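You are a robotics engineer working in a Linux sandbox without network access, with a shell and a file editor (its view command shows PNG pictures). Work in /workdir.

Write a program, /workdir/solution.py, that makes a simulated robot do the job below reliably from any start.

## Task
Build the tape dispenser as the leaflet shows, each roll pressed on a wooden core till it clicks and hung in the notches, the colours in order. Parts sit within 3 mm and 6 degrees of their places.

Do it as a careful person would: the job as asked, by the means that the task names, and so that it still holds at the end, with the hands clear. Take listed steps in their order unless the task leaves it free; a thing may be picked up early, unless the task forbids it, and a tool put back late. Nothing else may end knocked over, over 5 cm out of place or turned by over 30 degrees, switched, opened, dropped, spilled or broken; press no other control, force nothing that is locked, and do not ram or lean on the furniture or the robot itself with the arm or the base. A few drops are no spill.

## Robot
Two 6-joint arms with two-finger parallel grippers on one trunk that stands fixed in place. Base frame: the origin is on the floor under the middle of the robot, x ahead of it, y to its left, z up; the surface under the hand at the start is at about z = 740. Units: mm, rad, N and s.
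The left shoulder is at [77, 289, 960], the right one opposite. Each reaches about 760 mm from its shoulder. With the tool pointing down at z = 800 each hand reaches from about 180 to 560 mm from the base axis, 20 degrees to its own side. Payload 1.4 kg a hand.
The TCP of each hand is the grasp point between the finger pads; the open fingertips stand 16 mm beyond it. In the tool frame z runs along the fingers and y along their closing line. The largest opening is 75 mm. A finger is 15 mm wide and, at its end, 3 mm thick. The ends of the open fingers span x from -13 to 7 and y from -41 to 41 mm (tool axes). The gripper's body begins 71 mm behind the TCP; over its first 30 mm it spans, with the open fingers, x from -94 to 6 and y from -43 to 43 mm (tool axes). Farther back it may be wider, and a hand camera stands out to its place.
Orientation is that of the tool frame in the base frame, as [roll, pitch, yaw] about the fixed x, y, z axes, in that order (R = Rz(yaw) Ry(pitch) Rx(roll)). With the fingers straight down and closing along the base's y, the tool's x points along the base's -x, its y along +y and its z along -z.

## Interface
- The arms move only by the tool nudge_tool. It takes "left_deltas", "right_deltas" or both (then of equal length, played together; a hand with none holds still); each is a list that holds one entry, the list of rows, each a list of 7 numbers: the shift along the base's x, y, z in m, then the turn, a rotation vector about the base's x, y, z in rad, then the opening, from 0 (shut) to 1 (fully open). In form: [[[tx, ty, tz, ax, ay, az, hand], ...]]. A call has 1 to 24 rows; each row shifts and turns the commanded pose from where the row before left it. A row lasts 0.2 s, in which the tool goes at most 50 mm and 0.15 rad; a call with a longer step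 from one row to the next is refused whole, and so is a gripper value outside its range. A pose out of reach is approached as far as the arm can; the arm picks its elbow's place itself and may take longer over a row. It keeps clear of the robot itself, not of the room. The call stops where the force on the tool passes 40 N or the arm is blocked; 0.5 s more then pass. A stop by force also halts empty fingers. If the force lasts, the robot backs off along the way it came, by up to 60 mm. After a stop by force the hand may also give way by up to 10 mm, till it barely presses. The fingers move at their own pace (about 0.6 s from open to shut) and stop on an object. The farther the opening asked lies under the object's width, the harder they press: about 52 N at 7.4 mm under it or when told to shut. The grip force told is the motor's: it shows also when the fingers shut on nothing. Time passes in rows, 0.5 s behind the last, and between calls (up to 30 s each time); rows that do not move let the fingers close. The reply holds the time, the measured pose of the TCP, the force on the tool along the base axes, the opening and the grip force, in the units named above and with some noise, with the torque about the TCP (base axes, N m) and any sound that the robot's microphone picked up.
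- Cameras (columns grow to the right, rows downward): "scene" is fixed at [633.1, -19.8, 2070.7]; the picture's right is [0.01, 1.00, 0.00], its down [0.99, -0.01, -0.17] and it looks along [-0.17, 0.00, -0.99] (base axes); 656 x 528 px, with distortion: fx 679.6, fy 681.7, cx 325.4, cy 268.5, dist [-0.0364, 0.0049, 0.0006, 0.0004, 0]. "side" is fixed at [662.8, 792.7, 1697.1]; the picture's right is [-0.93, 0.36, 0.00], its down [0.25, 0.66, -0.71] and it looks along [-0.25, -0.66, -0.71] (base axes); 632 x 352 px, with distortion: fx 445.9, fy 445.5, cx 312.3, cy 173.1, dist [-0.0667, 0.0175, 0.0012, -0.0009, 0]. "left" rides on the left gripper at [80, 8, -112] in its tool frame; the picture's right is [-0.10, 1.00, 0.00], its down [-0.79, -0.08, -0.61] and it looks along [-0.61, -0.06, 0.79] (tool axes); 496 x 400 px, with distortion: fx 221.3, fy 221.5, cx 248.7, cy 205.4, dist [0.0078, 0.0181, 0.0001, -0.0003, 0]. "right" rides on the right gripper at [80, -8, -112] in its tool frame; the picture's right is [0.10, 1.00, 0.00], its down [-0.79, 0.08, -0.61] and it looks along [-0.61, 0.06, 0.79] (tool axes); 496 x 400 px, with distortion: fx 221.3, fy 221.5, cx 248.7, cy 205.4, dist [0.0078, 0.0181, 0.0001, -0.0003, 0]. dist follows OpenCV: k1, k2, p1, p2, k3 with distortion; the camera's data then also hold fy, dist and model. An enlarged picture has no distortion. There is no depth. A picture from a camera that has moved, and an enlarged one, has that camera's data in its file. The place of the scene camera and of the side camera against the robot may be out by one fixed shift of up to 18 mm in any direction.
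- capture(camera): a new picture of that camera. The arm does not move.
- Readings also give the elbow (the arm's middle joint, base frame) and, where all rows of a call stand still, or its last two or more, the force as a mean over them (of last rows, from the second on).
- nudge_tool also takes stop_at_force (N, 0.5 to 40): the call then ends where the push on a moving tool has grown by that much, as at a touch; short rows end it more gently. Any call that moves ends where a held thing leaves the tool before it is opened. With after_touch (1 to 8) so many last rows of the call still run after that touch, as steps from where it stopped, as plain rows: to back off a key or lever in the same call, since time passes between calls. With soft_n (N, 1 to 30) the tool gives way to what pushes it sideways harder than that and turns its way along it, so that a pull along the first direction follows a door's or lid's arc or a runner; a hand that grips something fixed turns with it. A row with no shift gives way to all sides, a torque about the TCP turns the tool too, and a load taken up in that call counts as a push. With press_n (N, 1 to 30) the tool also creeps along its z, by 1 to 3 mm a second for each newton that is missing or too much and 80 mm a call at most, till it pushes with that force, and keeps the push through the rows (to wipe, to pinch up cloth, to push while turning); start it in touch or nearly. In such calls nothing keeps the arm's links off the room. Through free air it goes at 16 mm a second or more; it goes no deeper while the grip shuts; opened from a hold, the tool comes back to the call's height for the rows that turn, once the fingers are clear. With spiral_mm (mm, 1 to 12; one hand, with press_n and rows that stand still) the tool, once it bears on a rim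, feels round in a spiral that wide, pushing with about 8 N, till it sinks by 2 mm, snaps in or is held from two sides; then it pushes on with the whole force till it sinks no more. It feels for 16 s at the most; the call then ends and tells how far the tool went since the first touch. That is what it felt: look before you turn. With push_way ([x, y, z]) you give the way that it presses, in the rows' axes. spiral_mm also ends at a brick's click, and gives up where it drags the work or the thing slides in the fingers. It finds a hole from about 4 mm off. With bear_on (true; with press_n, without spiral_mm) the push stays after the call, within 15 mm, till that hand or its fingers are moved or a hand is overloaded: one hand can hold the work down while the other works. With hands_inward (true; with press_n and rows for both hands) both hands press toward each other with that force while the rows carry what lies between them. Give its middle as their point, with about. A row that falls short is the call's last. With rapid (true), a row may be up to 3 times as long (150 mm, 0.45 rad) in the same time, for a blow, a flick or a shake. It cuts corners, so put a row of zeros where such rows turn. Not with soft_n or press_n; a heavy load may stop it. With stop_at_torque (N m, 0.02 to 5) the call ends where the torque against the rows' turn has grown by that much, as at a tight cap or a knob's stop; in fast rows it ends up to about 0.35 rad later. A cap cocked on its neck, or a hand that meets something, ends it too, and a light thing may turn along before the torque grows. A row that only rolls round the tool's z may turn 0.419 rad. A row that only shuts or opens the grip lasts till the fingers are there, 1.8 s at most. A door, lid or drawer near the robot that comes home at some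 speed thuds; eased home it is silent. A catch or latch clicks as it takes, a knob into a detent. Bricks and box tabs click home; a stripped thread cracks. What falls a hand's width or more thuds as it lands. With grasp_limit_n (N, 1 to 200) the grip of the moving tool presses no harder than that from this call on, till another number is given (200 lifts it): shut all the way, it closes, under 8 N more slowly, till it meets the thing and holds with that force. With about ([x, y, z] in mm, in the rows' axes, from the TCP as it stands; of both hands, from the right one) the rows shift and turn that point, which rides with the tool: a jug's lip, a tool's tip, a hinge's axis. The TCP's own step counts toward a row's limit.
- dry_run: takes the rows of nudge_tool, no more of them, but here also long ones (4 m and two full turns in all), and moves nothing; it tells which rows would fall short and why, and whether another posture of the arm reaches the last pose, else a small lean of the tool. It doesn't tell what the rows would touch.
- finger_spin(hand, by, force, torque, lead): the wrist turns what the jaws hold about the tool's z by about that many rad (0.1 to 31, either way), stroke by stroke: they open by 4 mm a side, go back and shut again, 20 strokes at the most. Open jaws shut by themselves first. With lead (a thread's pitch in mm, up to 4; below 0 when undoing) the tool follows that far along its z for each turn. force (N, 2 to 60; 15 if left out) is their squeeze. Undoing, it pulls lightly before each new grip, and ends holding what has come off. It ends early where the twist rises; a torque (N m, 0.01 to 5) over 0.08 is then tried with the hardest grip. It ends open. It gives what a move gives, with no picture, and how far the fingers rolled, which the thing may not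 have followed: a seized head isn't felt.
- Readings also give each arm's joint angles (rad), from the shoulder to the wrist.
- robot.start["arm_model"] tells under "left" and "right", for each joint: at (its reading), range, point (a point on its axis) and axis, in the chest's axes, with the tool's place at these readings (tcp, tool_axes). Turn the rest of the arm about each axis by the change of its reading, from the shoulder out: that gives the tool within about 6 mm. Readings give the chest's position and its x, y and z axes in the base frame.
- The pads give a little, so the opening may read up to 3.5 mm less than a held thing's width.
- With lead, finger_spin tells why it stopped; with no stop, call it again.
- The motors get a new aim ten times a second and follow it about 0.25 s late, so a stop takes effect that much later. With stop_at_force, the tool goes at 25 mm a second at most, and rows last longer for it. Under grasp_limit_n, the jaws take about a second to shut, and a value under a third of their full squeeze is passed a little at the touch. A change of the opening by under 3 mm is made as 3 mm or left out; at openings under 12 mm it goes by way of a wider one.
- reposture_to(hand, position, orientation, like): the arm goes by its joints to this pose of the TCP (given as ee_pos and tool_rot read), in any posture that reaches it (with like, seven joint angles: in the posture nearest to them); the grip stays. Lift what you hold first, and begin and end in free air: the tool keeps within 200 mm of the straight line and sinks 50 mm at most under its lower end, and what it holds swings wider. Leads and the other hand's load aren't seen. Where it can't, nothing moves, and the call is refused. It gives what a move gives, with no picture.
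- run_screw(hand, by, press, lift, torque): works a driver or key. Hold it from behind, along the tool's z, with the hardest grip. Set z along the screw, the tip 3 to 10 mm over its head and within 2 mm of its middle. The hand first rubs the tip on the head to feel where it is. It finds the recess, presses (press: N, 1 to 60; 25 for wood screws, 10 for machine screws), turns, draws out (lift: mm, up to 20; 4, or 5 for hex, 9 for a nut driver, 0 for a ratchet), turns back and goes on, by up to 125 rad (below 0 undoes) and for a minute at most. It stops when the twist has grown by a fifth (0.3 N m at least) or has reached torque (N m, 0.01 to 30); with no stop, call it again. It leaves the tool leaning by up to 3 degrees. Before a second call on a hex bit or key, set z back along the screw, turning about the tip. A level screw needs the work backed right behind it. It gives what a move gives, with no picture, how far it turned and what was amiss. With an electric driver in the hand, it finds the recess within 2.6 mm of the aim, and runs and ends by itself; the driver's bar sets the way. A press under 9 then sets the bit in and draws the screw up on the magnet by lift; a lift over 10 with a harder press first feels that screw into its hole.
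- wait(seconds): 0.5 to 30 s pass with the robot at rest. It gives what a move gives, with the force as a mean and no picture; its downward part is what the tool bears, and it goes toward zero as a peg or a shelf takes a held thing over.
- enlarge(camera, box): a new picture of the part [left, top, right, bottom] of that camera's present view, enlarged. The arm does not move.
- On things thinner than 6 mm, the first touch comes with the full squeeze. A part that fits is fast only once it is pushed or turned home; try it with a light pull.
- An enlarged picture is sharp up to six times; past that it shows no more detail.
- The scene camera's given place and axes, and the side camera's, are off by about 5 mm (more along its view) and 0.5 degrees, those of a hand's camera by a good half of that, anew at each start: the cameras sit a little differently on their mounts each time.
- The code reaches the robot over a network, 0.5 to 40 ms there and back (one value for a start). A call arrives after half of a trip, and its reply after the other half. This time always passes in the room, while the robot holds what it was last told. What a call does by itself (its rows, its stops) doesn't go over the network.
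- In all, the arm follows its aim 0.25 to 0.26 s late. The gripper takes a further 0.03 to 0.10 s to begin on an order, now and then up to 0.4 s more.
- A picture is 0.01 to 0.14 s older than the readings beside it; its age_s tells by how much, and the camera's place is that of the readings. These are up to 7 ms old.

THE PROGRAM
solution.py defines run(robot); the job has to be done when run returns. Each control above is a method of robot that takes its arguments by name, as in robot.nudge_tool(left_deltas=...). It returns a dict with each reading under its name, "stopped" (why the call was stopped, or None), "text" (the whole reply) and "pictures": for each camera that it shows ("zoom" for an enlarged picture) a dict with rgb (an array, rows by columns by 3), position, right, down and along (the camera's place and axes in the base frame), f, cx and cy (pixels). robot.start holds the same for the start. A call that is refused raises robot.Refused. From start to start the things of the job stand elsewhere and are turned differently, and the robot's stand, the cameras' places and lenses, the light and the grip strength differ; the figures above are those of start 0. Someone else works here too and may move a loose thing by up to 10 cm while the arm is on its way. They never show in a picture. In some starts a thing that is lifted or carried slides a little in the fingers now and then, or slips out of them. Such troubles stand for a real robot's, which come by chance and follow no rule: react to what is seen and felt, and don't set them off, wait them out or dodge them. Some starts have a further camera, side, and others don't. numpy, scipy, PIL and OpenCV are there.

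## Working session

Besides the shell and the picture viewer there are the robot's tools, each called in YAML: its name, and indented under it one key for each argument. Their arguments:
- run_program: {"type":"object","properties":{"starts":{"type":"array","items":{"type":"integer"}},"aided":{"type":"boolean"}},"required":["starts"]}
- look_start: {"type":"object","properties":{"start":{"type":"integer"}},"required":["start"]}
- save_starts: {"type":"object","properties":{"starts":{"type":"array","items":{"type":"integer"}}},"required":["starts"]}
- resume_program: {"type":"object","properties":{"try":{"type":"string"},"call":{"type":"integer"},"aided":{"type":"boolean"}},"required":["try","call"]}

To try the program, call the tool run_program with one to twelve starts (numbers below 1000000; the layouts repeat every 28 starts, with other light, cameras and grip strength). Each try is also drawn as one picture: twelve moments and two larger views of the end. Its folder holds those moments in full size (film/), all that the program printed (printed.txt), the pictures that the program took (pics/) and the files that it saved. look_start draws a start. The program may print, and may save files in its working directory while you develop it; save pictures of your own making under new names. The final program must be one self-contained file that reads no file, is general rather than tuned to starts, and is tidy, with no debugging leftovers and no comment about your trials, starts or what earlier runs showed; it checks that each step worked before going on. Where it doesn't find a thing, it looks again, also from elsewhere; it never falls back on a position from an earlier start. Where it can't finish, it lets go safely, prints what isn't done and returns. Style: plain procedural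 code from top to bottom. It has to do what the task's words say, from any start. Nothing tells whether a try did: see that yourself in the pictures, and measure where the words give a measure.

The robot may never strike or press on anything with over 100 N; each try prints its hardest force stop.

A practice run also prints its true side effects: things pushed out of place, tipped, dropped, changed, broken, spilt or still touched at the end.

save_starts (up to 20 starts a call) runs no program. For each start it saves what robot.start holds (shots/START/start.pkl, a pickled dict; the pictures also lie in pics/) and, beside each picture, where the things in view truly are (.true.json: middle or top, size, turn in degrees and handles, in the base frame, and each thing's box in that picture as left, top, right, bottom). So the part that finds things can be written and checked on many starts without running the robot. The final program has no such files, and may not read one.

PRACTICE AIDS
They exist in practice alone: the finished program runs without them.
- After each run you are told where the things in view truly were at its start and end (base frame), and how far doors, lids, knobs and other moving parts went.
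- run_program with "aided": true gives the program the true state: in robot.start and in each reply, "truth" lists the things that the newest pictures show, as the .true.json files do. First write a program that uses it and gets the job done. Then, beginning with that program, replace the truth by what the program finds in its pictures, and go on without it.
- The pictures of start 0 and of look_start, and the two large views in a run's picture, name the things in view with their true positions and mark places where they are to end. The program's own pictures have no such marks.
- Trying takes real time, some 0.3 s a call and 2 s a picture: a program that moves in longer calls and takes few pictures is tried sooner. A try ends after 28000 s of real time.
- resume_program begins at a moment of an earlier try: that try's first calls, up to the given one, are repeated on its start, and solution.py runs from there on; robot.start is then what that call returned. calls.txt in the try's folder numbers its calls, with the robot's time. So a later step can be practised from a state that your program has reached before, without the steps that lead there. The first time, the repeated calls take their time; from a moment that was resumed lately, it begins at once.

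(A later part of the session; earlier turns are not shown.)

```bash
cd /workdir && cat src/d_arm.py
```

```text
# ---------------------------------------------------------------- the arms: what is read, and what is true

JOINT_DOUBT = np.array([1.5, 1.2, 1.5, 2.0, 2.0, 2.0]) * 1e-3
# Per joint: offset of the reading, sag per N m, play under load, play against the last way of turning.
LINK_MEAN = np.r_[np.zeros(6), 0, 0.001, 0.001, 0.006, 0.002, 0, np.zeros(6), -0.003, np.full(5, -0.0007)]
LINK_DOUBT = np.r_[np.full(6, 0.04), 1e-6, 0.002, 0.002, np.full(3, 0.005), 1e-6, np.full(5, 0.002), np.full(6, 0.001)]
STAND_DOUBT, EYE_DOUBT = np.array([15, 15, 6, 0.015, 0.015, 0.02]), np.array([3, 3, 3, 0.005, 0.005, 0.005])
FRICTION = np.array([0.005, 0.016, 0.007, 0.004, 0.005, 0.005])


def new_arm(name, start, bench):
    """An arm as read at the start, with a first guess of where its shoulder and its camera sit."""
    side = 1.0 if name == 'left' else -1.0
    arm = SimpleNamespace(name=name, side=side, motors=None, slack=np.zeros(6), link_fit=LINK_MEAN.copy(),
                          drift=np.zeros(6), views=[], opening=FULL_OPENING, held=None, grip=None, in_hand=None, heard='',
                          lag=np.r_[np.zeros(6), FRICTION], lag_doubt=np.diag(np.tile(FRICTION / 3, 2) ** 2), aim=None,
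                          eye_doubt=EYE_DOUBT, doubt=np.diag(np.r_[LINK_DOUBT, STAND_DOUBT, EYE_DOUBT] ** 2))
    read_arm(arm, start)
    arm.lens = prepare(start['pictures'][name])
    arm.shoulder = arm.first_shoulder = inverse(bench) @ shift(60, 300 * side, 960)
    arm.eye = arm.first_eye = inverse(chain(side, arm.motors)[0]) @ arm.lens.told
    return arm


def read_arm(arm, reply):
    """Takes the motors' angles from a reply, sharpened by the finer reading of the tool's place."""
    motors = np.array(reply[arm.name + '_joint angles'], float)[[0, 1, 3, 4, 5, 6]]
    tool, points, axes = chain(arm.side, motors)
    read = pose(Rotation.from_euler('xyz', reply[arm.name + '_tool_rot']).as_matrix(), reply[arm.name + '_ee_pos'])
    weights = np.array([0.01, 0.01, 0.01, 1, 1, 1])
    motors += np.linalg.lstsq(np.r_[jacobian(points, axes, tool[:3, 3]) * weights[:, None], np.eye(6)],
                              np.r_[gap(read, tool) * weights, np.zeros(6)], rcond=None)[0]
    if arm.motors is not None:
        arm.slack = np.clip(arm.slack + (motors - arm.motors) / 0.004, -1, 1)
    arm.motors, arm.width = motors, reply[arm.name + '_grip_width']


def link_terms(arm, motors, slack):
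    load = gravity_load(arm.side, motors)
    return np.array([np.ones(6), load, np.tanh(load / 0.05), slack])


def link_error(arm, terms):
    return (arm.link_fit.reshape(4, 6) * terms).sum(0)


def links_now(arm):
    """The true angles of the links."""
    return arm.motors + link_error(arm, link_terms(arm, arm.motors, arm.slack)) + arm.drift


def stand(arm):
    """The base frame, as far as this arm goes, in the frame of the mat."""
    return arm.shoulder @ shift(-60, -300 * arm.side, -960)


def arm_chain(arm, links):
    frame = stand(arm)
    tool, points, axes = chain(arm.side, links)
    return frame @ tool, apply(frame, points), axes @ frame[:3, :3].T


def tool_now(arm):
    return arm_chain(arm, links_now(arm))[0]


def leeway(arm, links):
    """How far the joints are from their stops, and the elbow from being straight."""
    motors = links - arm.link_fit[:6]
    return min((motors - JOINT_LOW).min(), (JOINT_HIGH - motors).min(), (min(links[2], motors[2]) - STRAIGHT) / 2)


def links_for(arm, tool, margin=0.01):
    """The links' angles for a true pose of the tool, or None where it is out of reach."""
    links = joints_for(arm.side, inverse(stand(arm)) @ tool)
    return links if links is not None and leeway(arm, links) > margin else None


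def camera_model(arm, motors, terms):
    """Where the hand's camera is expected, how that depends on the fitted figures, and the scatter left."""
    tool, points, axes = arm_chain(arm, motors + link_error(arm, terms))
    camera = tool @ arm.eye
    by_joint = jacobian(points, axes, camera[:3, 3])
    J = np.hstack([np.tile(by_joint, 4) * terms.ravel(), lever(camera[:3, 3] - arm.shoulder[:3, 3]),
                   np.kron(np.eye(2), tool[:3, :3]) @ lever(arm.eye[:3, 3])])
    return camera, J, by_joint * JOINT_DOUBT ** 2 @ by_joint.T + np.diag([0.3] * 3 + [0.001] * 3) ** 2


def calibrate(arm):
    """Fits the joints' errors and the places of shoulder and camera to all views of the grid so far."""
    prior = np.r_[LINK_DOUBT, STAND_DOUBT, arm.eye_doubt] ** -2.0
    for round_number in range(4 if len(arm.views) < 12 else 1):
        off = np.r_[arm.link_fit - LINK_MEAN, gap(arm.shoulder, arm.first_shoulder),
                    gap(arm.eye @ inverse(arm.first_eye), np.eye(4))]
        H, pull = np.diag(prior), -prior * off
        for view in arm.views:
            camera, J, scatter = camera_model(arm, view.motors, view.terms)
            error, weight = gap(view.camera, camera), np.linalg.inv(scatter)
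            if round_number > 1 or len(arm.views) >= 12:
                weight /= 1 + error @ weight @ error / 40
            H, pull = H + J.T @ weight @ J, pull + J.T @ weight @ error
        arm.doubt = np.linalg.inv(H)
        step = arm.doubt @ pull
        arm.link_fit = arm.link_fit + step[:24]
        arm.shoulder, arm.eye = twist(arm.shoulder, step[24:30]), twist(np.eye(4), step[30:]) @ arm.eye


def sight(arm, points=None, loaded=False):
    """A picture of the hand's camera, enlarged around the points; the grid in it corrects the arm's pose.

    loaded: the hand bears on something, so the picture is of no use for calibrating.
    """
    terms = link_terms(arm, arm.motors, arm.slack)
    guess, J, scatter = camera_model(arm, arm.motors, terms)
    box, arm.lens.pose = None, guess
    if points is not None:
        pixels = np.clip(project(arm.lens, points), 0, arm.lens.size)
        half = np.clip(np.max(np.ptp(pixels, axis=0) / arm.lens.size) / 2 + 0.06, 0.3, 0.5) * arm.lens.size
        middle = np.clip((pixels.min(0) + pixels.max(0)) / 2, half, arm.lens.size - half)
        box = np.r_[middle - half, middle + half]
    picture = photograph(arm.name, box)
    picture.hand = hand_solids(guess @ inverse(arm.eye), arm.width)
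    picture.support = localise(picture, grid_lines(picture), guess, J @ arm.doubt @ J.T + scatter * (9 if loaded else 1))
    if picture.support > 300 and not loaded:
        arm.views = [view for view in arm.views if np.abs(view.motors - arm.motors).max() > 0.1
                     or view.terms[3, 0] * terms[3, 0] < 0][-50:]
        arm.views.append(SimpleNamespace(motors=arm.motors, terms=terms, camera=picture.pose))
        calibrate(arm)
    if not picture.support:
        picture.pose = tool_now(arm) @ arm.eye
    take_bearing(arm, picture)
    return picture


def take_bearing(arm, picture):
    """Puts the arm, and what it holds, where its camera is in a picture just taken."""
    picture.tool, arm.drift = picture.pose @ inverse(arm.eye), np.zeros(6)
    tool, joints, axes = arm_chain(arm, links_now(arm))
    weights = np.array([1, 1, 1, 200, 200, 200])
    by_joint = jacobian(joints, axes, tool[:3, 3]) * weights[:, None]
    arm.drift = np.linalg.solve(by_joint.T @ by_joint + 100 * np.eye(6), by_joint.T @ (gap(picture.tool, tool) * weights))
    picture.hand = hand_solids(picture.tool, arm.width) + arm_solids(partner(arm))
    if arm.held:
        arm.held.pose = picture.tool @ arm.in_hand


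def partner(arm):
    return job.arms[arm is job.arms[0]]


# ---------------------------------------------------------------- moving

STILL = np.array([0.5, 0.6, 0.8, 1.3, 1.8, 3.0]) * 1e-3
STIFFNESS = np.array([80.0, 80.0, 80.0, 40.0, 10.0, 10.0])
LAG_SCATTER, AIM_SCATTER = np.array([1.5, 1.5, 2.0, 2.0, 2.0, 2.0]) * 1e-3, np.array([0.5] * 3 + [0.002] * 3)


def reset_aim(arm):
    """Tells the arm to stay where it is, so that the commanded pose, on which all rows build, is known."""
    arm.aim = chain(arm.side, arm.motors)[0]
    try:
        read_arm(arm, job.robot.reposture_to(hand=arm.name, position=arm.aim[:3, 3].tolist(),
                                             orientation=Rotation.from_matrix(arm.aim[:3, :3]).as_euler('xyz').tolist(),
                                             like=np.insert(arm.motors, 2, 0).tolist()))
    except job.robot.Refused:
        arm.lag_doubt[:6, :6] += np.diag(FRICTION ** 2)


def send(arm, aims):
    """Plays commanded poses as rows. Returns why the robot stopped, or None."""
    rows, last = [], arm.aim
    for aim in aims:
        for step in between(last, aim, 48, 0.14):
            x = gap(step, last)
            rows.append([*(x[:3] / 1000).tolist(), *x[3:].tolist(), float(arm.opening / FULL_OPENING)])
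            last = step
    arm.heard, stopped = '', None
    for first in range(0, len(rows), 24):
        if not stopped:
            reply = job.robot.nudge_tool(**{arm.name + '_deltas': [rows[first:first + 24]]})
            read_arm(arm, reply)
            arm.heard, stopped = arm.heard + reply['text'], reply['stopped'] or 'out of reach' in reply['text']
    arm.aim = last
    if stopped:
        reset_aim(arm)
    if arm.held:
        arm.held.pose = tool_now(arm) @ arm.in_hand
    return stopped


def learn_lag(arm, missed, moving, travelled):
    """Updates each joint's offset and friction by how far it stopped from where it should."""
    tool, points, axes = chain(arm.side, arm.motors)
    by_aim = np.linalg.pinv(jacobian(points, axes, tool[:3, 3]) / AIM_SCATTER[:, None])
    moved, doubt = moving != 0, arm.lag_doubt + np.diag(np.tile(0.03 * FRICTION ** 2, 2)) * (travelled + 0.03)
    rows, scatter = np.c_[np.eye(6), np.diag(moving)][moved], (by_aim @ by_aim.T + np.diag(LAG_SCATTER ** 2))[moved][:, moved]
    weight = np.linalg.inv(rows @ doubt @ rows.T + scatter)
    gain = doubt @ rows.T @ weight / (1 + missed[moved] @ weight @ missed[moved] / 40)
    arm.lag, arm.lag_doubt = arm.lag + gain @ missed[moved], doubt - gain @ rows @ doubt
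    arm.lag[6:] = np.clip(arm.lag[6:], 0.3 * FRICTION, 2.5 * FRICTION)


def follow(arm, path, learn=True, push=0.0):
    """Leads the links along a list of angles, commanding each motor ahead by its friction and its play.

    push is the torque that each joint is to give besides.
    """
    links, motors, slack, moving, aims = links_now(arm), arm.motors, arm.slack, np.zeros(6), []
    first = links
    for goal, torque in zip(path, push * np.ones((len(path), 6))):
        way = np.sign(goal - links) * (np.abs(goal - links) > STILL)
        links, slack, moving = np.where(way, goal, links), np.where(way, way, slack), np.where(way, way, moving)
        wanted = links - arm.drift - link_error(arm, link_terms(arm, links - arm.link_fit[:6], slack))
        motors = np.where(moving, wanted, motors)
        aims.append(np.clip(motors + arm.lag[:6] + moving * arm.lag[6:] + torque / STIFFNESS, JOINT_LOW, JOINT_HIGH))
        aims[-1][2] = max(aims[-1][2], STRAIGHT - 0.05)
    stopped = send(arm, [chain(arm.side, aim)[0] for aim in aims])
    if learn and not stopped and moving.any():
        learn_lag(arm, motors - arm.motors, moving, min(np.linalg.norm((links - first)[1:]), 1.0))
    return stopped


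def straight_path(arm, goal, step):
    """Link angles along a straight line to a true pose of the tool; the last 4 mm go slowly."""
    start = tool_now(arm)
    x = gap(goal, start)
    length = max(np.linalg.norm(x[:3]), 150 * np.linalg.norm(x[3:]), 1e-6)
    left = [length - way for way in np.arange(step, length - 4, step)] + [min(length, 4) * k for k in (0.9, 0.5, 0.2, 0)]
    path = [links_for(arm, twist(start, x * (1 - rest / length)), -0.03) for rest in left]
    if any(links is None for links in path):
        raise Trouble(f'the {arm.name} hand cannot reach its goal')
    return path


def glide(arm, goal, step=10.0, learn=True):
    return follow(arm, straight_path(arm, goal, step), learn)


def settle(arm, goal, point, tolerance, tries=4):
    """Nudges the tool till a point of it is read within the tolerance (along the goal's own axes) of its place."""
    for _ in range(tries):
        x = gap(inverse(goal) @ tool_now(arm) @ shift(*point), shift(*point))
        if np.linalg.norm(x[:3] / tolerance) < 1 and np.linalg.norm(x[3:]) < 0.015:
            break
        glide(arm, goal)


def set_opening(arm, opening):
    """Moves the fingers, with the motors of the arm relieved."""
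    arm.opening = float(np.clip(opening, 0, FULL_OPENING))
    if send(arm, [chain(arm.side, arm.motors + arm.lag[:6])[0]] * 2):
        send(arm, [arm.aim] * 2)


# ---------------------------------------------------------------- keeping clear

def hand_balls(opening):
    fingers = FINGER_BALLS + (0, opening / 2, 0, 0)
    return np.r_[fingers, fingers * (1, -1, 1, 1), BODY_BALLS]


def limb_solid(start, end, hinge):
    along = (end - start) / np.linalg.norm(end - start)
    return new_thing('arm', LIMB, pose(np.c_[hinge, np.cross(along, hinge), along], start))


def arm_solids(arm, links=None, opening=None):
    """The hand and the arm as things to keep clear of."""
    tool, joints, axes = arm_chain(arm, links_now(arm) if links is None else links)
    solids = hand_solids(tool, arm.width if opening is None else opening) + [new_thing('camera', EYE_MOUNT, tool)]
    return solids + [limb_solid(start, end, axes[1]) for start, end in (joints[1:3], joints[2:4])]


def room_for(points, radii, things):
    """The least gap between balls and the things, or the table."""
    least, middle = (points[:, 2] - radii).min(), points.mean(0)
    reach = (np.linalg.norm(points - middle, axis=1) + radii).max()
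    for thing in things:
        centre = apply(thing.pose, thing.shape.middle)
        if np.linalg.norm(centre - middle) < reach + thing.shape.radius + 30:
            near = np.linalg.norm(points - centre, axis=1) - radii < thing.shape.radius + min(least, 60)
            if near.any():
                least = min(least, (distance(thing, points[near]) - radii[near]).min())
    return least


def clearance(arm, links, opening, things, load=None, floor=0.0):
    """The least gap between hand or arm and the things; load is points carried, in the tool's frame."""
    tool, joints, _ = arm_chain(arm, links)
    balls = hand_balls(opening)
    if load is not None:
        balls = np.r_[balls, np.c_[load, np.full(len(load), 2.0)]]
    points = apply(tool, balls[:, :3])
    limb = np.r_[np.linspace(joints[2], joints[3], 6), joints[4:5]]
    as_read, joints, axes = chain(arm.side, links - arm.link_fit[:6])
    body = [new_thing('trunk', TRUNK, np.eye(4)), limb_solid(joints[1], joints[2], axes[1])]
    return min(room_for(points, balls[:, 3], things), room_for(limb, np.full(len(limb), 48.0), things),
               (points[:, 2] - balls[:, 3]).min() - floor, room_for(apply(as_read, balls[:, :3]), balls[:, 3], body))


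def sweep(first, last):
    count = int(np.max(np.abs(last - first) * (18, 18, 16, 12, 11, 9))) + 1
    return [first + (last - first) * k / count for k in range(1, count + 1)]


def raised(arm, links, lift):
    """The same pose of the tool, higher up, and as much nearer or farther as the arm needs."""
    tool = arm_chain(arm, links)[0]
    outward = tool[:2, 3] - arm.shoulder[:2, 3]
    for back in (0, 20, 40, -30, 70, -60, 100):
        higher = links_for(arm, shift(*(-back * outward / np.linalg.norm(outward)), lift) @ tool)
        if higher is not None:
            return higher
    return links


def route(arm, goal):
    """A list of link angles that leads to goal above all loose things, or None."""
    start, things = links_now(arm), others(arm.held) + arm_solids(partner(arm))
    load = apply(arm.in_hand, arm.held.shape.skin) if arm.held else None
    opening = max(arm.width, arm.opening)
    ends = [clearance(arm, links, opening, things, load, 35) for links in (start, goal)]
    high = np.array([0, -0.1, 1.65, 1.45, np.pi / 2, 0])
    vias = [[]] + [[raised(arm, start, a), raised(arm, goal, b)]
                   for a, b in ((30, 30), (60, 0), (0, 60), (70, 70), (130, 50), (50, 130), (140, 140))]
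    vias += [[raised(arm, start, lift), high + start * (1, 0, 0, 0, 0, 0), high + goal * (1, 0, 0, 0, 0, 0),
              raised(arm, goal, lift)] for lift in (40, 100)]
    rng = np.random.default_rng(0)
    vias += [[np.clip((start + goal) / 2 + rng.normal(0, 0.4, 6), JOINT_LOW + 0.3, JOINT_HIGH - 0.3)] for _ in range(60)]
    for via in vias:
        stops = [start, *via, goal]
        path = [links for a, b in zip(stops, stops[1:]) for links in sweep(a, b)]
        if all(clearance(arm, links, opening, things, load, 35)
               > min(14, ends[0] - 2 + 3 * k, ends[1] - 2 + 3 * (len(path) - 1 - k)) for k, links in enumerate(path)):
            return path
    return None


def travel(arm, goal):
    """Takes the arm through free air to the given link angles."""
    for _ in range(3):
        path = None if goal is None else route(arm, goal)
        if path is None:
            raise Trouble(f'the {arm.name} arm finds no free way')
        arm.drift = np.zeros(6)
        start = links_now(arm)
        last = path[-1] - [start, *path][-2]
        stopped = follow(arm, [start + (path[0] - start) * 0.35, *path[:-1], *(path[-1] - last * k for k in (0.3, 0.08, 0))])
        if not stopped and np.abs(links_now(arm) - goal).max() < 0.06:
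            return
    raise Trouble(f'the {arm.name} arm is held up on its way')


def park(arm):
    """Folds the arm away to its own side, out of the other's way and the scene camera's view."""
    goal = np.array([-1.0, -0.3, 1.6, 1.45, np.pi / 2, 0.0]) + arm.link_fit[:6]
    if np.abs(links_now(arm) - goal).max() > 0.1:
        travel(arm, goal)


def mat_agreement(picture, slip):
    """How much of a picture shows the mat where it should, were its camera shifted by slip."""
    moved = SimpleNamespace(**{**vars(picture), 'pose': slip @ picture.pose, 'hand': []})
    pixels = plane_points((8, 8), picture.size - 8, 8)[..., :2].reshape(-1, 2)
    ways = rays(picture, pixels) @ picture.pose[:3, :3].T
    spots = moved.pose[:3, 3] + ways * (picture.pose[2, 3] / np.maximum(-ways[:, 2:], 0.05))
    expected = np.all((spots[:, :2] > MAT_LOW) & (spots[:, :2] < MAT_HIGH), axis=1)
    expected[expected] = in_view(moved, spots[expected], job.things)
    return expected @ (2 * sample(mat_mask(picture), pixels) - 1)


def count_squares(arm, pictures):
    """The grid repeats itself; the outline of the mat tells whether the arm's views are a square out."""
    slips = [shift(x, y) for x in (0, -50, 50) for y in (0, -50, 50)]
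    slip = max(slips, key=lambda slip: sum(mat_agreement(picture, slip) for picture in pictures[:5]) - 20 * slip[:2, 3].any())
    if slip[:2, 3].any():
        for view in arm.views:
            view.camera = slip @ view.camera
        for picture in pictures:
            for placed in [picture] + picture.hand[:3]:
                placed.pose = slip @ placed.pose
        calibrate(arm)
        arm.drift = np.zeros(6)


def gauge_fingers(arm, pictures):
    """Fixes the camera's place in the hand by where its pictures show the open fingers."""
    views = [SimpleNamespace(**{**vars(picture), 'pose': arm.first_eye, 'hand': []}) for picture in pictures]
    found = fit(new_thing('jaws', JAWS, np.eye(4)), views, EYE_DOUBT * (1.3, 1.3, 1.5, 1, 1, 1), blockers=[])
    if found.score > 0.55:
        arm.first_eye, arm.eye_doubt = inverse(found.pose) @ arm.first_eye, found.doubt * (0.3, 0.3, 0.3, 1, 1, 1)
        calibrate(arm)
        arm.drift = np.zeros(6)


def survey(arm):
    """Looks at the grid from varied postures till the arm is calibrated. Returns the pictures."""
    rng, postures, pictures = np.random.default_rng(1), [], []
    for _ in range(3000):
        place = rng.uniform((0, -20, 120), (640, 170, 180))
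        outward = np.arctan2(*(place - arm.shoulder[:3, 3])[1::-1])
        lean = pointing(outward + rng.uniform(-1.6, 1.6), rng.uniform(-0.5, 0.3)) @ rx(rng.uniform(-0.35, 0.35))
        camera, links = pose(lean, place) @ arm.eye, links_for(arm, pose(lean, place), 0.12)
        centre = camera[:2, 3] - camera[:2, 2] * camera[2, 3] / camera[2, 2]
        if links is not None and np.all((centre > MAT_LOW + 70) & (centre < MAT_HIGH - 70)) \
                and clearance(arm, links, FULL_OPENING, job.things) > 50:
            postures.append(links)
        if len(postures) == 60:
            break
    visited = []
    while postures and len(arm.views) < 8 and len(visited) < 14:
        novelty = [min((np.linalg.norm(links - old) for old in visited), default=-np.linalg.norm(links[4:] - (1.57, 0)))
                   for links in postures]
        visited.append(postures.pop(int(np.argmax(novelty))))
        travel(arm, visited[-1])
        pictures += [picture for picture in [sight(arm)] if picture.support]
        count_squares(arm, pictures)
    if len(arm.views) < 4:
        raise Trouble(f'the {arm.name} hand does not find the grid')
    gauge_fingers(arm, pictures)
    return pictures
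```

```bash
cd /workdir && cat src/e_find.py src/c_sight.py
```

```text
# ---------------------------------------------------------------- where everything is

def level(where, z=0.0):
    return flat(*where[:2, 3], yaw_of(where), z)


def move_thing(thing, where):
    """Gives a thing a new pose; what stands in it goes along."""
    for other in job.things:
        if other.on is thing:
            other.pose = where @ inverse(thing.pose) @ other.pose
    thing.pose = where


def add_thing(name, shape, where, on=None):
    job.things.append(new_thing(name, shape, where, on))
    return job.things[-1]


def add_room(bench):
    """The robot's trunk, the bench beside the work area, and the strip in which the leaflet stands."""
    job.things = []
    job.trunk = add_thing('trunk', TRUNK, inverse(bench))
    slope = np.array([(x, y, z) for x in (0, 1500) for y, z in ((-15, 0), (130, 263), (190, 0))], float)
    beside = [block((35, 500), (-315, 0), (0, 32)), block((120, 500), (-315, 0), (0, 70)), slope + (112, 0, 0)]
    add_thing('next bench', make_shape(beside), shift(*MAT_HIGH))
    job.mat = new_thing('mat', None, np.eye(4))
    return add_thing('leaflet', make_shape([slope]), shift(-200, MAT_HIGH[1]))


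def look_from_above():
    """Enlarged pictures by the scene camera, with both arms out of its way."""
    for arm in job.arms:
        park(arm)
    tiles = scene_tiles()
    for tile in tiles:
        tile.hand = [solid for arm in job.arms for solid in arm_solids(arm)]
    return tiles


def find_leaflet(leaflet, tiles):
    """The leaflet stands along the mat's far edge, with a wall behind it."""
    guesses = [flat(x, MAT_HIGH[1] - y, yaw) for x in range(150, 510, 10) for y in (0, 10) for yaw in (-0.025, 0.025)]
    leaflet.shape, leaflet.pose = LEAFLET, max(guesses, key=lambda guess: evidence(LEAFLET, guess, tiles, 6)[0])
    leaflet.pose = fit(leaflet, tiles, (6, 6, 0.3, 0.01, 0.001, 0.02)).pose
    add_thing('wall', make_shape([block((-500, 1500), (190, 300), (0, 800))]), shift(y=leaflet.pose[1, 3]))


def find_fixture(name, shape, pictures):
    """A thing that is screwed down square on the mat."""
    fits = [fit(new_thing(name, shape, guess), pictures, ON_TABLE * (8, 8, 1, 1, 1, 1))
            for guess, _ in candidates(shape, pictures, [0.0], 3, job.things, MAT_LOW, MAT_HIGH)]
    fits = [found for found in fits if is_free(shape, found.pose) and found.score > 0.4]
    if not fits:
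        raise Trouble(f'the {name} is not to be found')
    return add_thing(name, shape, level(max(fits, key=lambda found: found.score).pose))


def is_free(shape, where, slack=3.0):
    """Whether a shape can stand there without cutting into what is known."""
    inner = apply(where, np.r_[shape.skin, shape.middle[None]])
    return room_for(inner, np.zeros(len(inner)), [thing for thing in job.things if thing.shape is not JIG]) > -slack


def resting_poses(shape, spot):
    """The ways in which a shape may lie at a level pose, each with how far a fit may move it from there."""
    if shape is not CORE:
        return [(spot, ON_TABLE * 5)]
    for hole in apply(job.jig.pose, [(*hole, JIG_TOP - CORE_PIN) for hole in HOLES]):
        if np.linalg.norm(hole[:2] - spot[:2, 3]) < 14:
            return [(shift(*hole), ON_TABLE * 1.5)]
    leaning = [(spot @ pose(rz(way) @ rx(0.48), (0, 0, 16)) @ shift(z=-CORE_MIDDLE), (4, 4, 1, 0.15, 0.15, 0.001))
               for way in np.arange(8) * np.pi / 4]
    return [(spot, ON_TABLE * 4)] + leaning


def fit_resting(thing, spot, pictures):
    """The best fit of a thing that lies loose near a level pose."""
    fits = []
    for guess, doubt in resting_poses(thing.shape, spot):
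        centre = apply(guess, thing.shape.middle)
        fits.append(fit(new_thing(thing.name, thing.shape, guess), pictures, doubt, shift(*centre), others(thing)))
        fits[-1].score -= 0.06 * (guess[2, 2] < 0.99)
        if fits[-1].score > 0.85:
            break
    return max(fits, key=lambda found: found.score)


def find_loose(things, pictures):
    """Looks for things of one shape in the pictures, and enters those that it finds. Returns the others."""
    shape, missing, fits = things[0].shape, list(things), []
    job.things = others(*things)
    yaws = np.radians(np.arange(0, 360, 5)) if shape is BASE else [0.0]
    for spot, match in candidates(shape, pictures, yaws, 2 * len(things) + 2, job.things):
        if is_free(shape, spot, 10):
            fits.append(fit_resting(things[0], spot, pictures))
            fits[-1].merit = fits[-1].score + 0.3 * match
    for found in sorted(fits, key=lambda found: -found.merit):
        if missing and found.score > 0.58 and found.merit > 0.7 and is_free(shape, found.pose):
            move_thing(missing[0], found.pose)
            job.things.append(missing.pop(0))
    return missing


def shown_well(picture, spots):
    sharpness = picture.f / np.linalg.norm(spots - picture.pose[:3, 3], axis=1)
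    return in_view(picture, spots, job.things) & (sharpness > 0.6) & (sample(picture.rgb, project(picture, spots)).max(1) > 30)


def viewpoint(spots, rng):
    """The free arm, and the angles of its links, with which a hand's camera takes in most of the spots."""
    best = (0, None, None)
    for arm in [arm for arm in job.arms if not arm.held] * 150:
        spot = spots[rng.integers(len(spots))]
        outward = np.arctan2(*(spot - arm.shoulder[:3, 3])[1::-1])
        place = spot + rz(outward) @ rng.uniform((-170, -60, 90), (40, 60, 170))
        tool = pose(pointing(outward + rng.uniform(-1, 1), rng.uniform(-0.5, 0.5)), place)
        links = links_for(arm, tool, 0.08)
        if links is not None:
            arm.lens.pose, arm.lens.hand = tool @ arm.eye, hand_solids(tool, FULL_OPENING)
            near = spots[np.linalg.norm(spots - arm.lens.pose[:3, 3], axis=1) < 340]
            count = in_view(arm.lens, near, job.things).sum()
            if count > best[0] and clearance(arm, links, FULL_OPENING, job.things) > 35:
                best = count, arm, links
    return best[1:]


def search(things, pictures):
    """Finds loose things in the pictures; for those not found the hands look where the pictures show least."""
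    rng, missing, pictures = np.random.default_rng(len(pictures) + job.searches), things, list(pictures)
    job.things, job.searches = others(*things), job.searches + 1
    spots = plane_points(AREA_LOW + 30, AREA_HIGH - 20, 20, 5).reshape(-1, 3)
    spots = spots[np.min([distance(thing, spots) for thing in job.things], axis=0) > 12]
    looks = sum(shown_well(picture, spots) * 1.0 for picture in pictures)
    for _ in range(10):
        shapes = {id(thing.shape): thing.shape for thing in missing}.values()
        missing = [lost for shape in shapes
                   for lost in find_loose([thing for thing in missing if thing.shape is shape], pictures)]
        if not missing:
            return
        for _ in range(2):
            dark = looks <= np.percentile(looks, 12)
            arm, links = viewpoint(spots[dark], rng)
            if arm:
                park(partner(arm))
                set_opening(arm, FULL_OPENING)
                travel(arm, links)
                pictures.append(sight(arm))
                looks = looks + shown_well(pictures[-1], spots)
            looks = looks + 0.3 * dark
    raise Trouble('not found: ' + ', '.join(thing.name for thing in missing))


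def find_everything(start):
    """Sets up the frame of the mat, calibrates the arms, and finds the fixtures and the parts."""
    job.scene, job.things, job.searches = prepare(start['pictures']['scene']), [], 0
    find_mat(job.scene)
    bench = bench_frame(job.scene)
    job.arms = [new_arm(name, start, bench) for name in ('left', 'right')]
    add_room(bench)
    for arm in job.arms:
        reset_aim(arm)
        park(arm)
    job.scene = photograph('scene')
    find_mat(job.scene)
    tiles = scene_tiles()
    refine_scene(tiles)
    bench = bench_frame(job.scene)
    for arm in job.arms:
        arm.shoulder = arm.first_shoulder = inverse(bench) @ shift(60, 300 * arm.side, 960)
    find_leaflet(add_room(bench), tiles)
    job.jig = find_fixture('jig', JIG, tiles)
    rack, holder = find_fixture('rack', FULL_RACK, tiles), find_fixture('holder', FULL_HOLDER, tiles)
    rack.shape, holder.shape = RACK, HOLDER
    job.cheeks = [add_thing('cheek', CHEEK, rack.pose @ shift(x, 0, FLOOR), rack) for x in RACK_SLOTS]
    job.rail = add_thing('rail', RAIL, holder.pose @ shift(z=FLOOR), holder)
    job.base = new_thing('base', BASE, np.eye(4))
    job.rolls = [new_thing(f'{colour} roll', ROLLS[colour], np.eye(4)) for colour in TAPES]
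    job.cores = [new_thing('core', CORE, np.eye(4)) for _ in TAPES]
    missing, pictures = find_loose([job.base], tiles), list(tiles)
    for arm in job.arms:
        park(partner(arm))
        pictures += survey(arm)
    left, right = (arm.shoulder[:3, 3] for arm in job.arms)
    job.trunk.pose = flat(*(left + right)[:2] / 2, np.arctan2(*(left - right)[1::-1]) - np.pi / 2, -TABLE_HEIGHT) @ shift(-60)
    search(missing + job.rolls + job.cores, pictures)
# ---------------------------------------------------------------- finding parts in pictures

# Each colour as log(red / green) and log(blue / green), with how far each may stray.
COLOURS = {'mat': (-0.45, -0.08, 0.2, 0.12), 'wood': (0.13, -0.22, 0.08, 0.13), 'timber': (0.25, -0.4, 0.2, 0.3),
           'core': (0.3, -0.43, 0.09, 0.13), 'red': (0.85, -0.03, 0.25, 0.15), 'yellow': (0.12, -0.75, 0.1, 0.22),
           'green': (-0.42, -0.31, 0.15, 0.08), 'blue': (-0.37, 0.46, 0.22, 0.2)}
ON_TABLE = np.array([1, 1, 0.05, 0.0005, 0.0005, 0.01])
EDGE_DOUBT = 0.3  # by how many mm blur may make a whole outline look smaller or larger


def others(*left_out):
    return [thing for thing in job.things if not any(thing is out for out in left_out)]


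def in_view(picture, points, blockers):
    """Which of the points the picture shows."""
    eye = picture.pose[:3, 3]
    shown = in_frame(picture, project(picture, points), 4) & ((points - eye) @ picture.pose[:3, 2] > 20)
    for thing in blockers + picture.hand:
        ways, centre = points[shown] - eye, apply(thing.pose, thing.shape.middle) - eye
        near = np.linalg.norm(np.cross(ways, centre), axis=1) < thing.shape.radius * np.linalg.norm(ways, axis=1)
        index = np.nonzero(shown)[0][near]
        if len(index):
            shown[index] = ~hides(thing, points[index], eye)
    return shown


def edge_samples(picture, shape, where, blockers):
    """The visible samples of a shape's edges: places, pixels, inward normals in the picture, tones, weights."""
    view = apply(inverse(where), picture.pose[:3, 3]) - shape.edges[:, :3]
    view /= np.linalg.norm(view, axis=1, keepdims=True)
    first, second = shape.edges[:, 9:12], shape.edges[:, 12:15]
    facing = (first * view).sum(1) * (second * view).sum(1) < 0.02 * np.minimum((first * second).sum(1), 0)
    rows, view = shape.edges[facing], view[facing]
    shown = in_view(picture, apply(where, rows[:, :3]), blockers + [new_thing('', shape, where)])
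    rows, view = rows[shown], view[shown]
    points = apply(where, rows[:, :3])
    pixels = project(picture, points)
    along, inward = (project(picture, points + 0.01 * rows[:, k:k + 3] @ where[:3, :3].T) - pixels for k in (3, 6))
    normals = along[:, ::-1] * (-1, 1) / (np.linalg.norm(along, axis=1, keepdims=True) + 1e-9)
    normals *= np.sign((normals * inward).sum(1, keepdims=True))
    return SimpleNamespace(points=points, pixels=pixels, normals=normals, tones=rows[:, 15:],
                           weights=np.linalg.norm(np.cross(rows[:, 3:6], view), axis=1),
                           scale=picture.f / ((points - picture.pose[:3, 3]) @ picture.pose[:3, 2]))


def edge_responses(picture, samples, reach):
    """How strongly the picture changes in the expected way, at each pixel's step along the samples' normals."""
    steps = np.arange(-reach - 1, reach + 2)
    places = samples.pixels[:, None] + steps[:, None] * samples.normals[:, None]
    beside = 1.3 * samples.normals[:, None, ::-1] * (-1, 1)
    profile = sum(sample(picture.rgb, places + k * beside) for k in (-1, 0, 1)) / 3
    change = (profile[:, 2:] - profile[:, :-2]) / 2 / (gaussian_filter1d(profile, 4, axis=1)[:, 1:-1] + 12)
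    response = np.where(samples.tones.any(1)[:, None], (change * samples.tones[:, None]).sum(2),
                        0.5 * np.linalg.norm(change, axis=2))
    return gaussian_filter1d(response, 0.6, axis=1)


def saturate(response):
    return np.maximum(response, 0) / (np.abs(response) + 0.03)


def evidence(shape, where, pictures, slack=0.6, blockers=()):
    """The strength of the edges found within slack (mm) of the shape's, and the most that it could be."""
    found = expected = 0.0
    for picture in pictures:
        samples = edge_samples(picture, shape, where, list(blockers))
        if len(samples.points):
            near = np.abs(np.arange(-12, 13)) <= np.maximum(slack * samples.scale, 1)[:, None]
            weights = samples.weights * np.minimum(samples.scale, 1.5) ** 2
            found += weights @ (saturate(edge_responses(picture, samples, 12)) * near).max(1)
            expected += weights.sum()
    return found, expected


def fit(thing, pictures, doubt, frame=None, blockers=None):
    """Moves a thing till its edges lie on the pictures'. doubt is how far it may shift and turn in that frame."""
    first, blockers = thing.pose, others(thing) if blockers is None else blockers
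    frame = first if frame is None else frame
    x, rng, doubt = np.zeros(6), np.random.default_rng(0), np.asarray(doubt, float)

    def moved(x):
        return frame @ twist(np.eye(4), x) @ inverse(frame) @ first

    def measure(scatter):
        for picture in pictures:
            samples = edge_samples(picture, thing.shape, moved(x), blockers)
            if len(samples.points) > 3:
                J = np.stack([((project(picture, apply(moved(x + 1e-3 * step) @ inverse(moved(x)), samples.points))
                                - samples.pixels) * samples.normals).sum(1) * 1e3 for step in np.eye(6)], axis=1)
                spread = np.median(np.linalg.norm(J * scatter, axis=1))
                yield samples, J, spread, edge_responses(picture, samples, int(min(3 * spread + 4, 70)))

    width = np.linalg.norm(doubt * np.r_[1, 1, 1, np.full(3, thing.shape.radius / 2)])
    for share in (1, 0.4, 0.16, 0.06):
        if share * width > 0.7:
            tries = np.r_[np.zeros((1, 6)), rng.normal(size=(1200, 6)) * doubt * share]
            score, total = np.zeros(len(tries)), 1.0
            for samples, J, spread, response in measure(doubt * share):
                table = maximum_filter1d(saturate(response), 1 + 2 * int(0.15 * spread + 0.7), axis=1)
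                table = gaussian_filter1d(table, 0.1 * spread + 0.5, axis=1)
                steps = np.clip(np.rint(tries @ J.T) + table.shape[1] // 2, 0, table.shape[1] - 1).astype(int)
                weights = samples.weights * np.minimum(samples.scale, 1.5) ** 2
                score, total = score + table[np.arange(len(J)), steps] @ weights, total + weights.sum()
            x = x + tries[np.argmax(score / total - 0.006 * (((x + tries) / doubt) ** 2).sum(1))]
    shrink, prior = 0.0, np.r_[doubt, EDGE_DOUBT] ** -2.0
    for window in (2.5, 1.5, 1.0):
        H, pull = np.diag(prior), -prior * np.r_[x, shrink]
        for samples, J, _, response in measure(np.zeros(6)):
            steps, rows, J = np.arange(-3, 4) - shrink * samples.scale[:, None], np.arange(len(J)), np.c_[J, samples.scale]
            peaks = (response[:, 1:-1] >= response[:, :-2]) & (response[:, 1:-1] >= response[:, 2:])
            merit = saturate(response[:, 1:-1]) ** 2 * peaks / (1 + (steps / window) ** 2)
            before, top, after = (response[rows, merit.argmax(1) + k] for k in range(3))
            error = steps[rows, merit.argmax(1)] + (after - before) / np.maximum(2 * (2 * top - before - after), 1e-6)
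            weight = 0.25 * samples.weights * (merit.max(1) > 0) * saturate(top) ** 2
            weight /= (1 + (error / window) ** 2) ** 2 * (0.4 ** 2 + (0.25 * samples.scale) ** 2)
            H, pull = H + J.T * weight @ J, pull + J.T @ (weight * error)
        step = np.linalg.solve(H, pull)
        x, shrink = x + step[:6], shrink + step[6]
    found, expected = evidence(thing.shape, moved(x), pictures, blockers=blockers)
    return SimpleNamespace(pose=moved(x), score=found / (expected + 10), seen=expected, x=x,
                           doubt=np.sqrt(np.diag(np.linalg.inv(H)))[:6], shrink=shrink)


def colour_match(picture, pixels, colour):
    """How well the picture has that colour at these pixels, from 0 to 1."""
    if picture.chroma is None:
        light = np.log(cv2.GaussianBlur(picture.rgb, (0, 0), 1) + 4)
        picture.chroma = light[..., ::2] - light[..., 1:2]
        on_mat = picture.chroma[mat_mask(picture) > 0]
        if len(on_mat) > 5000:
            picture.chroma -= np.clip(np.median(on_mat, axis=0) - COLOURS['mat'][:2], -0.1, 0.1)
    return np.exp(-0.5 * (((sample(picture.chroma, pixels) - COLOURS[colour][:2]) / COLOURS[colour][2:]) ** 2).sum(-1))


def candidates(shape, pictures, yaws, count, blockers, low=AREA_LOW, high=AREA_HIGH):
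    """The level poses at which the pictures show the shape's colours best."""
    level, step = next(iter(shape.spots.values()))[0, 2], 3.0
    points = plane_points(low, high, step, level)
    maps, total = dict.fromkeys(shape.spots, 0.0), 0.15
    tall = [thing for thing in blockers if thing.shape.radius > 45 and apply(thing.pose, thing.shape.corners)[:, 2].max() > 25]
    for picture in pictures:
        pixels = project(picture, points)
        shown = in_view(picture, points.reshape(-1, 3), tall).reshape(points.shape[:2])
        sharpness = picture.f * picture.pose[2, 3] / ((points - picture.pose[:3, 3]) ** 2).sum(2)
        weight = shown * np.minimum(sharpness, 1) ** 2 * (sample(picture.rgb, pixels).max(2) > 30)
        total = total + weight
        for colour in maps:
            maps[colour] = maps[colour] + weight * colour_match(picture, pixels, colour)
    half, scores = int(shape.radius / step) + 8, []
    for yaw in yaws:
        scores.append(0)
        for colour, spots in shape.spots.items():
            kernel = np.zeros((2 * half + 1, 2 * half + 1), np.float32)
            np.add.at(kernel, tuple(np.rint((spots @ rz(yaw).T)[:, 1::-1].T / step).astype(int) + half), 1 / len(spots))
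            scores[-1] += cv2.filter2D((maps[colour] / total).astype(np.float32), -1, kernel,
                                       borderType=cv2.BORDER_CONSTANT) / len(maps)
    best, turned, found = np.max(scores, axis=0), np.argmax(scores, axis=0), []
    while len(found) < count and best.max() > 0.15:
        at = np.unravel_index(np.argmax(best), best.shape)
        found.append((flat(*points[at][:2], yaws[turned[at]]), best[at]))
        best[np.linalg.norm(points - points[at], axis=2) < 24] = 0
    return found
```

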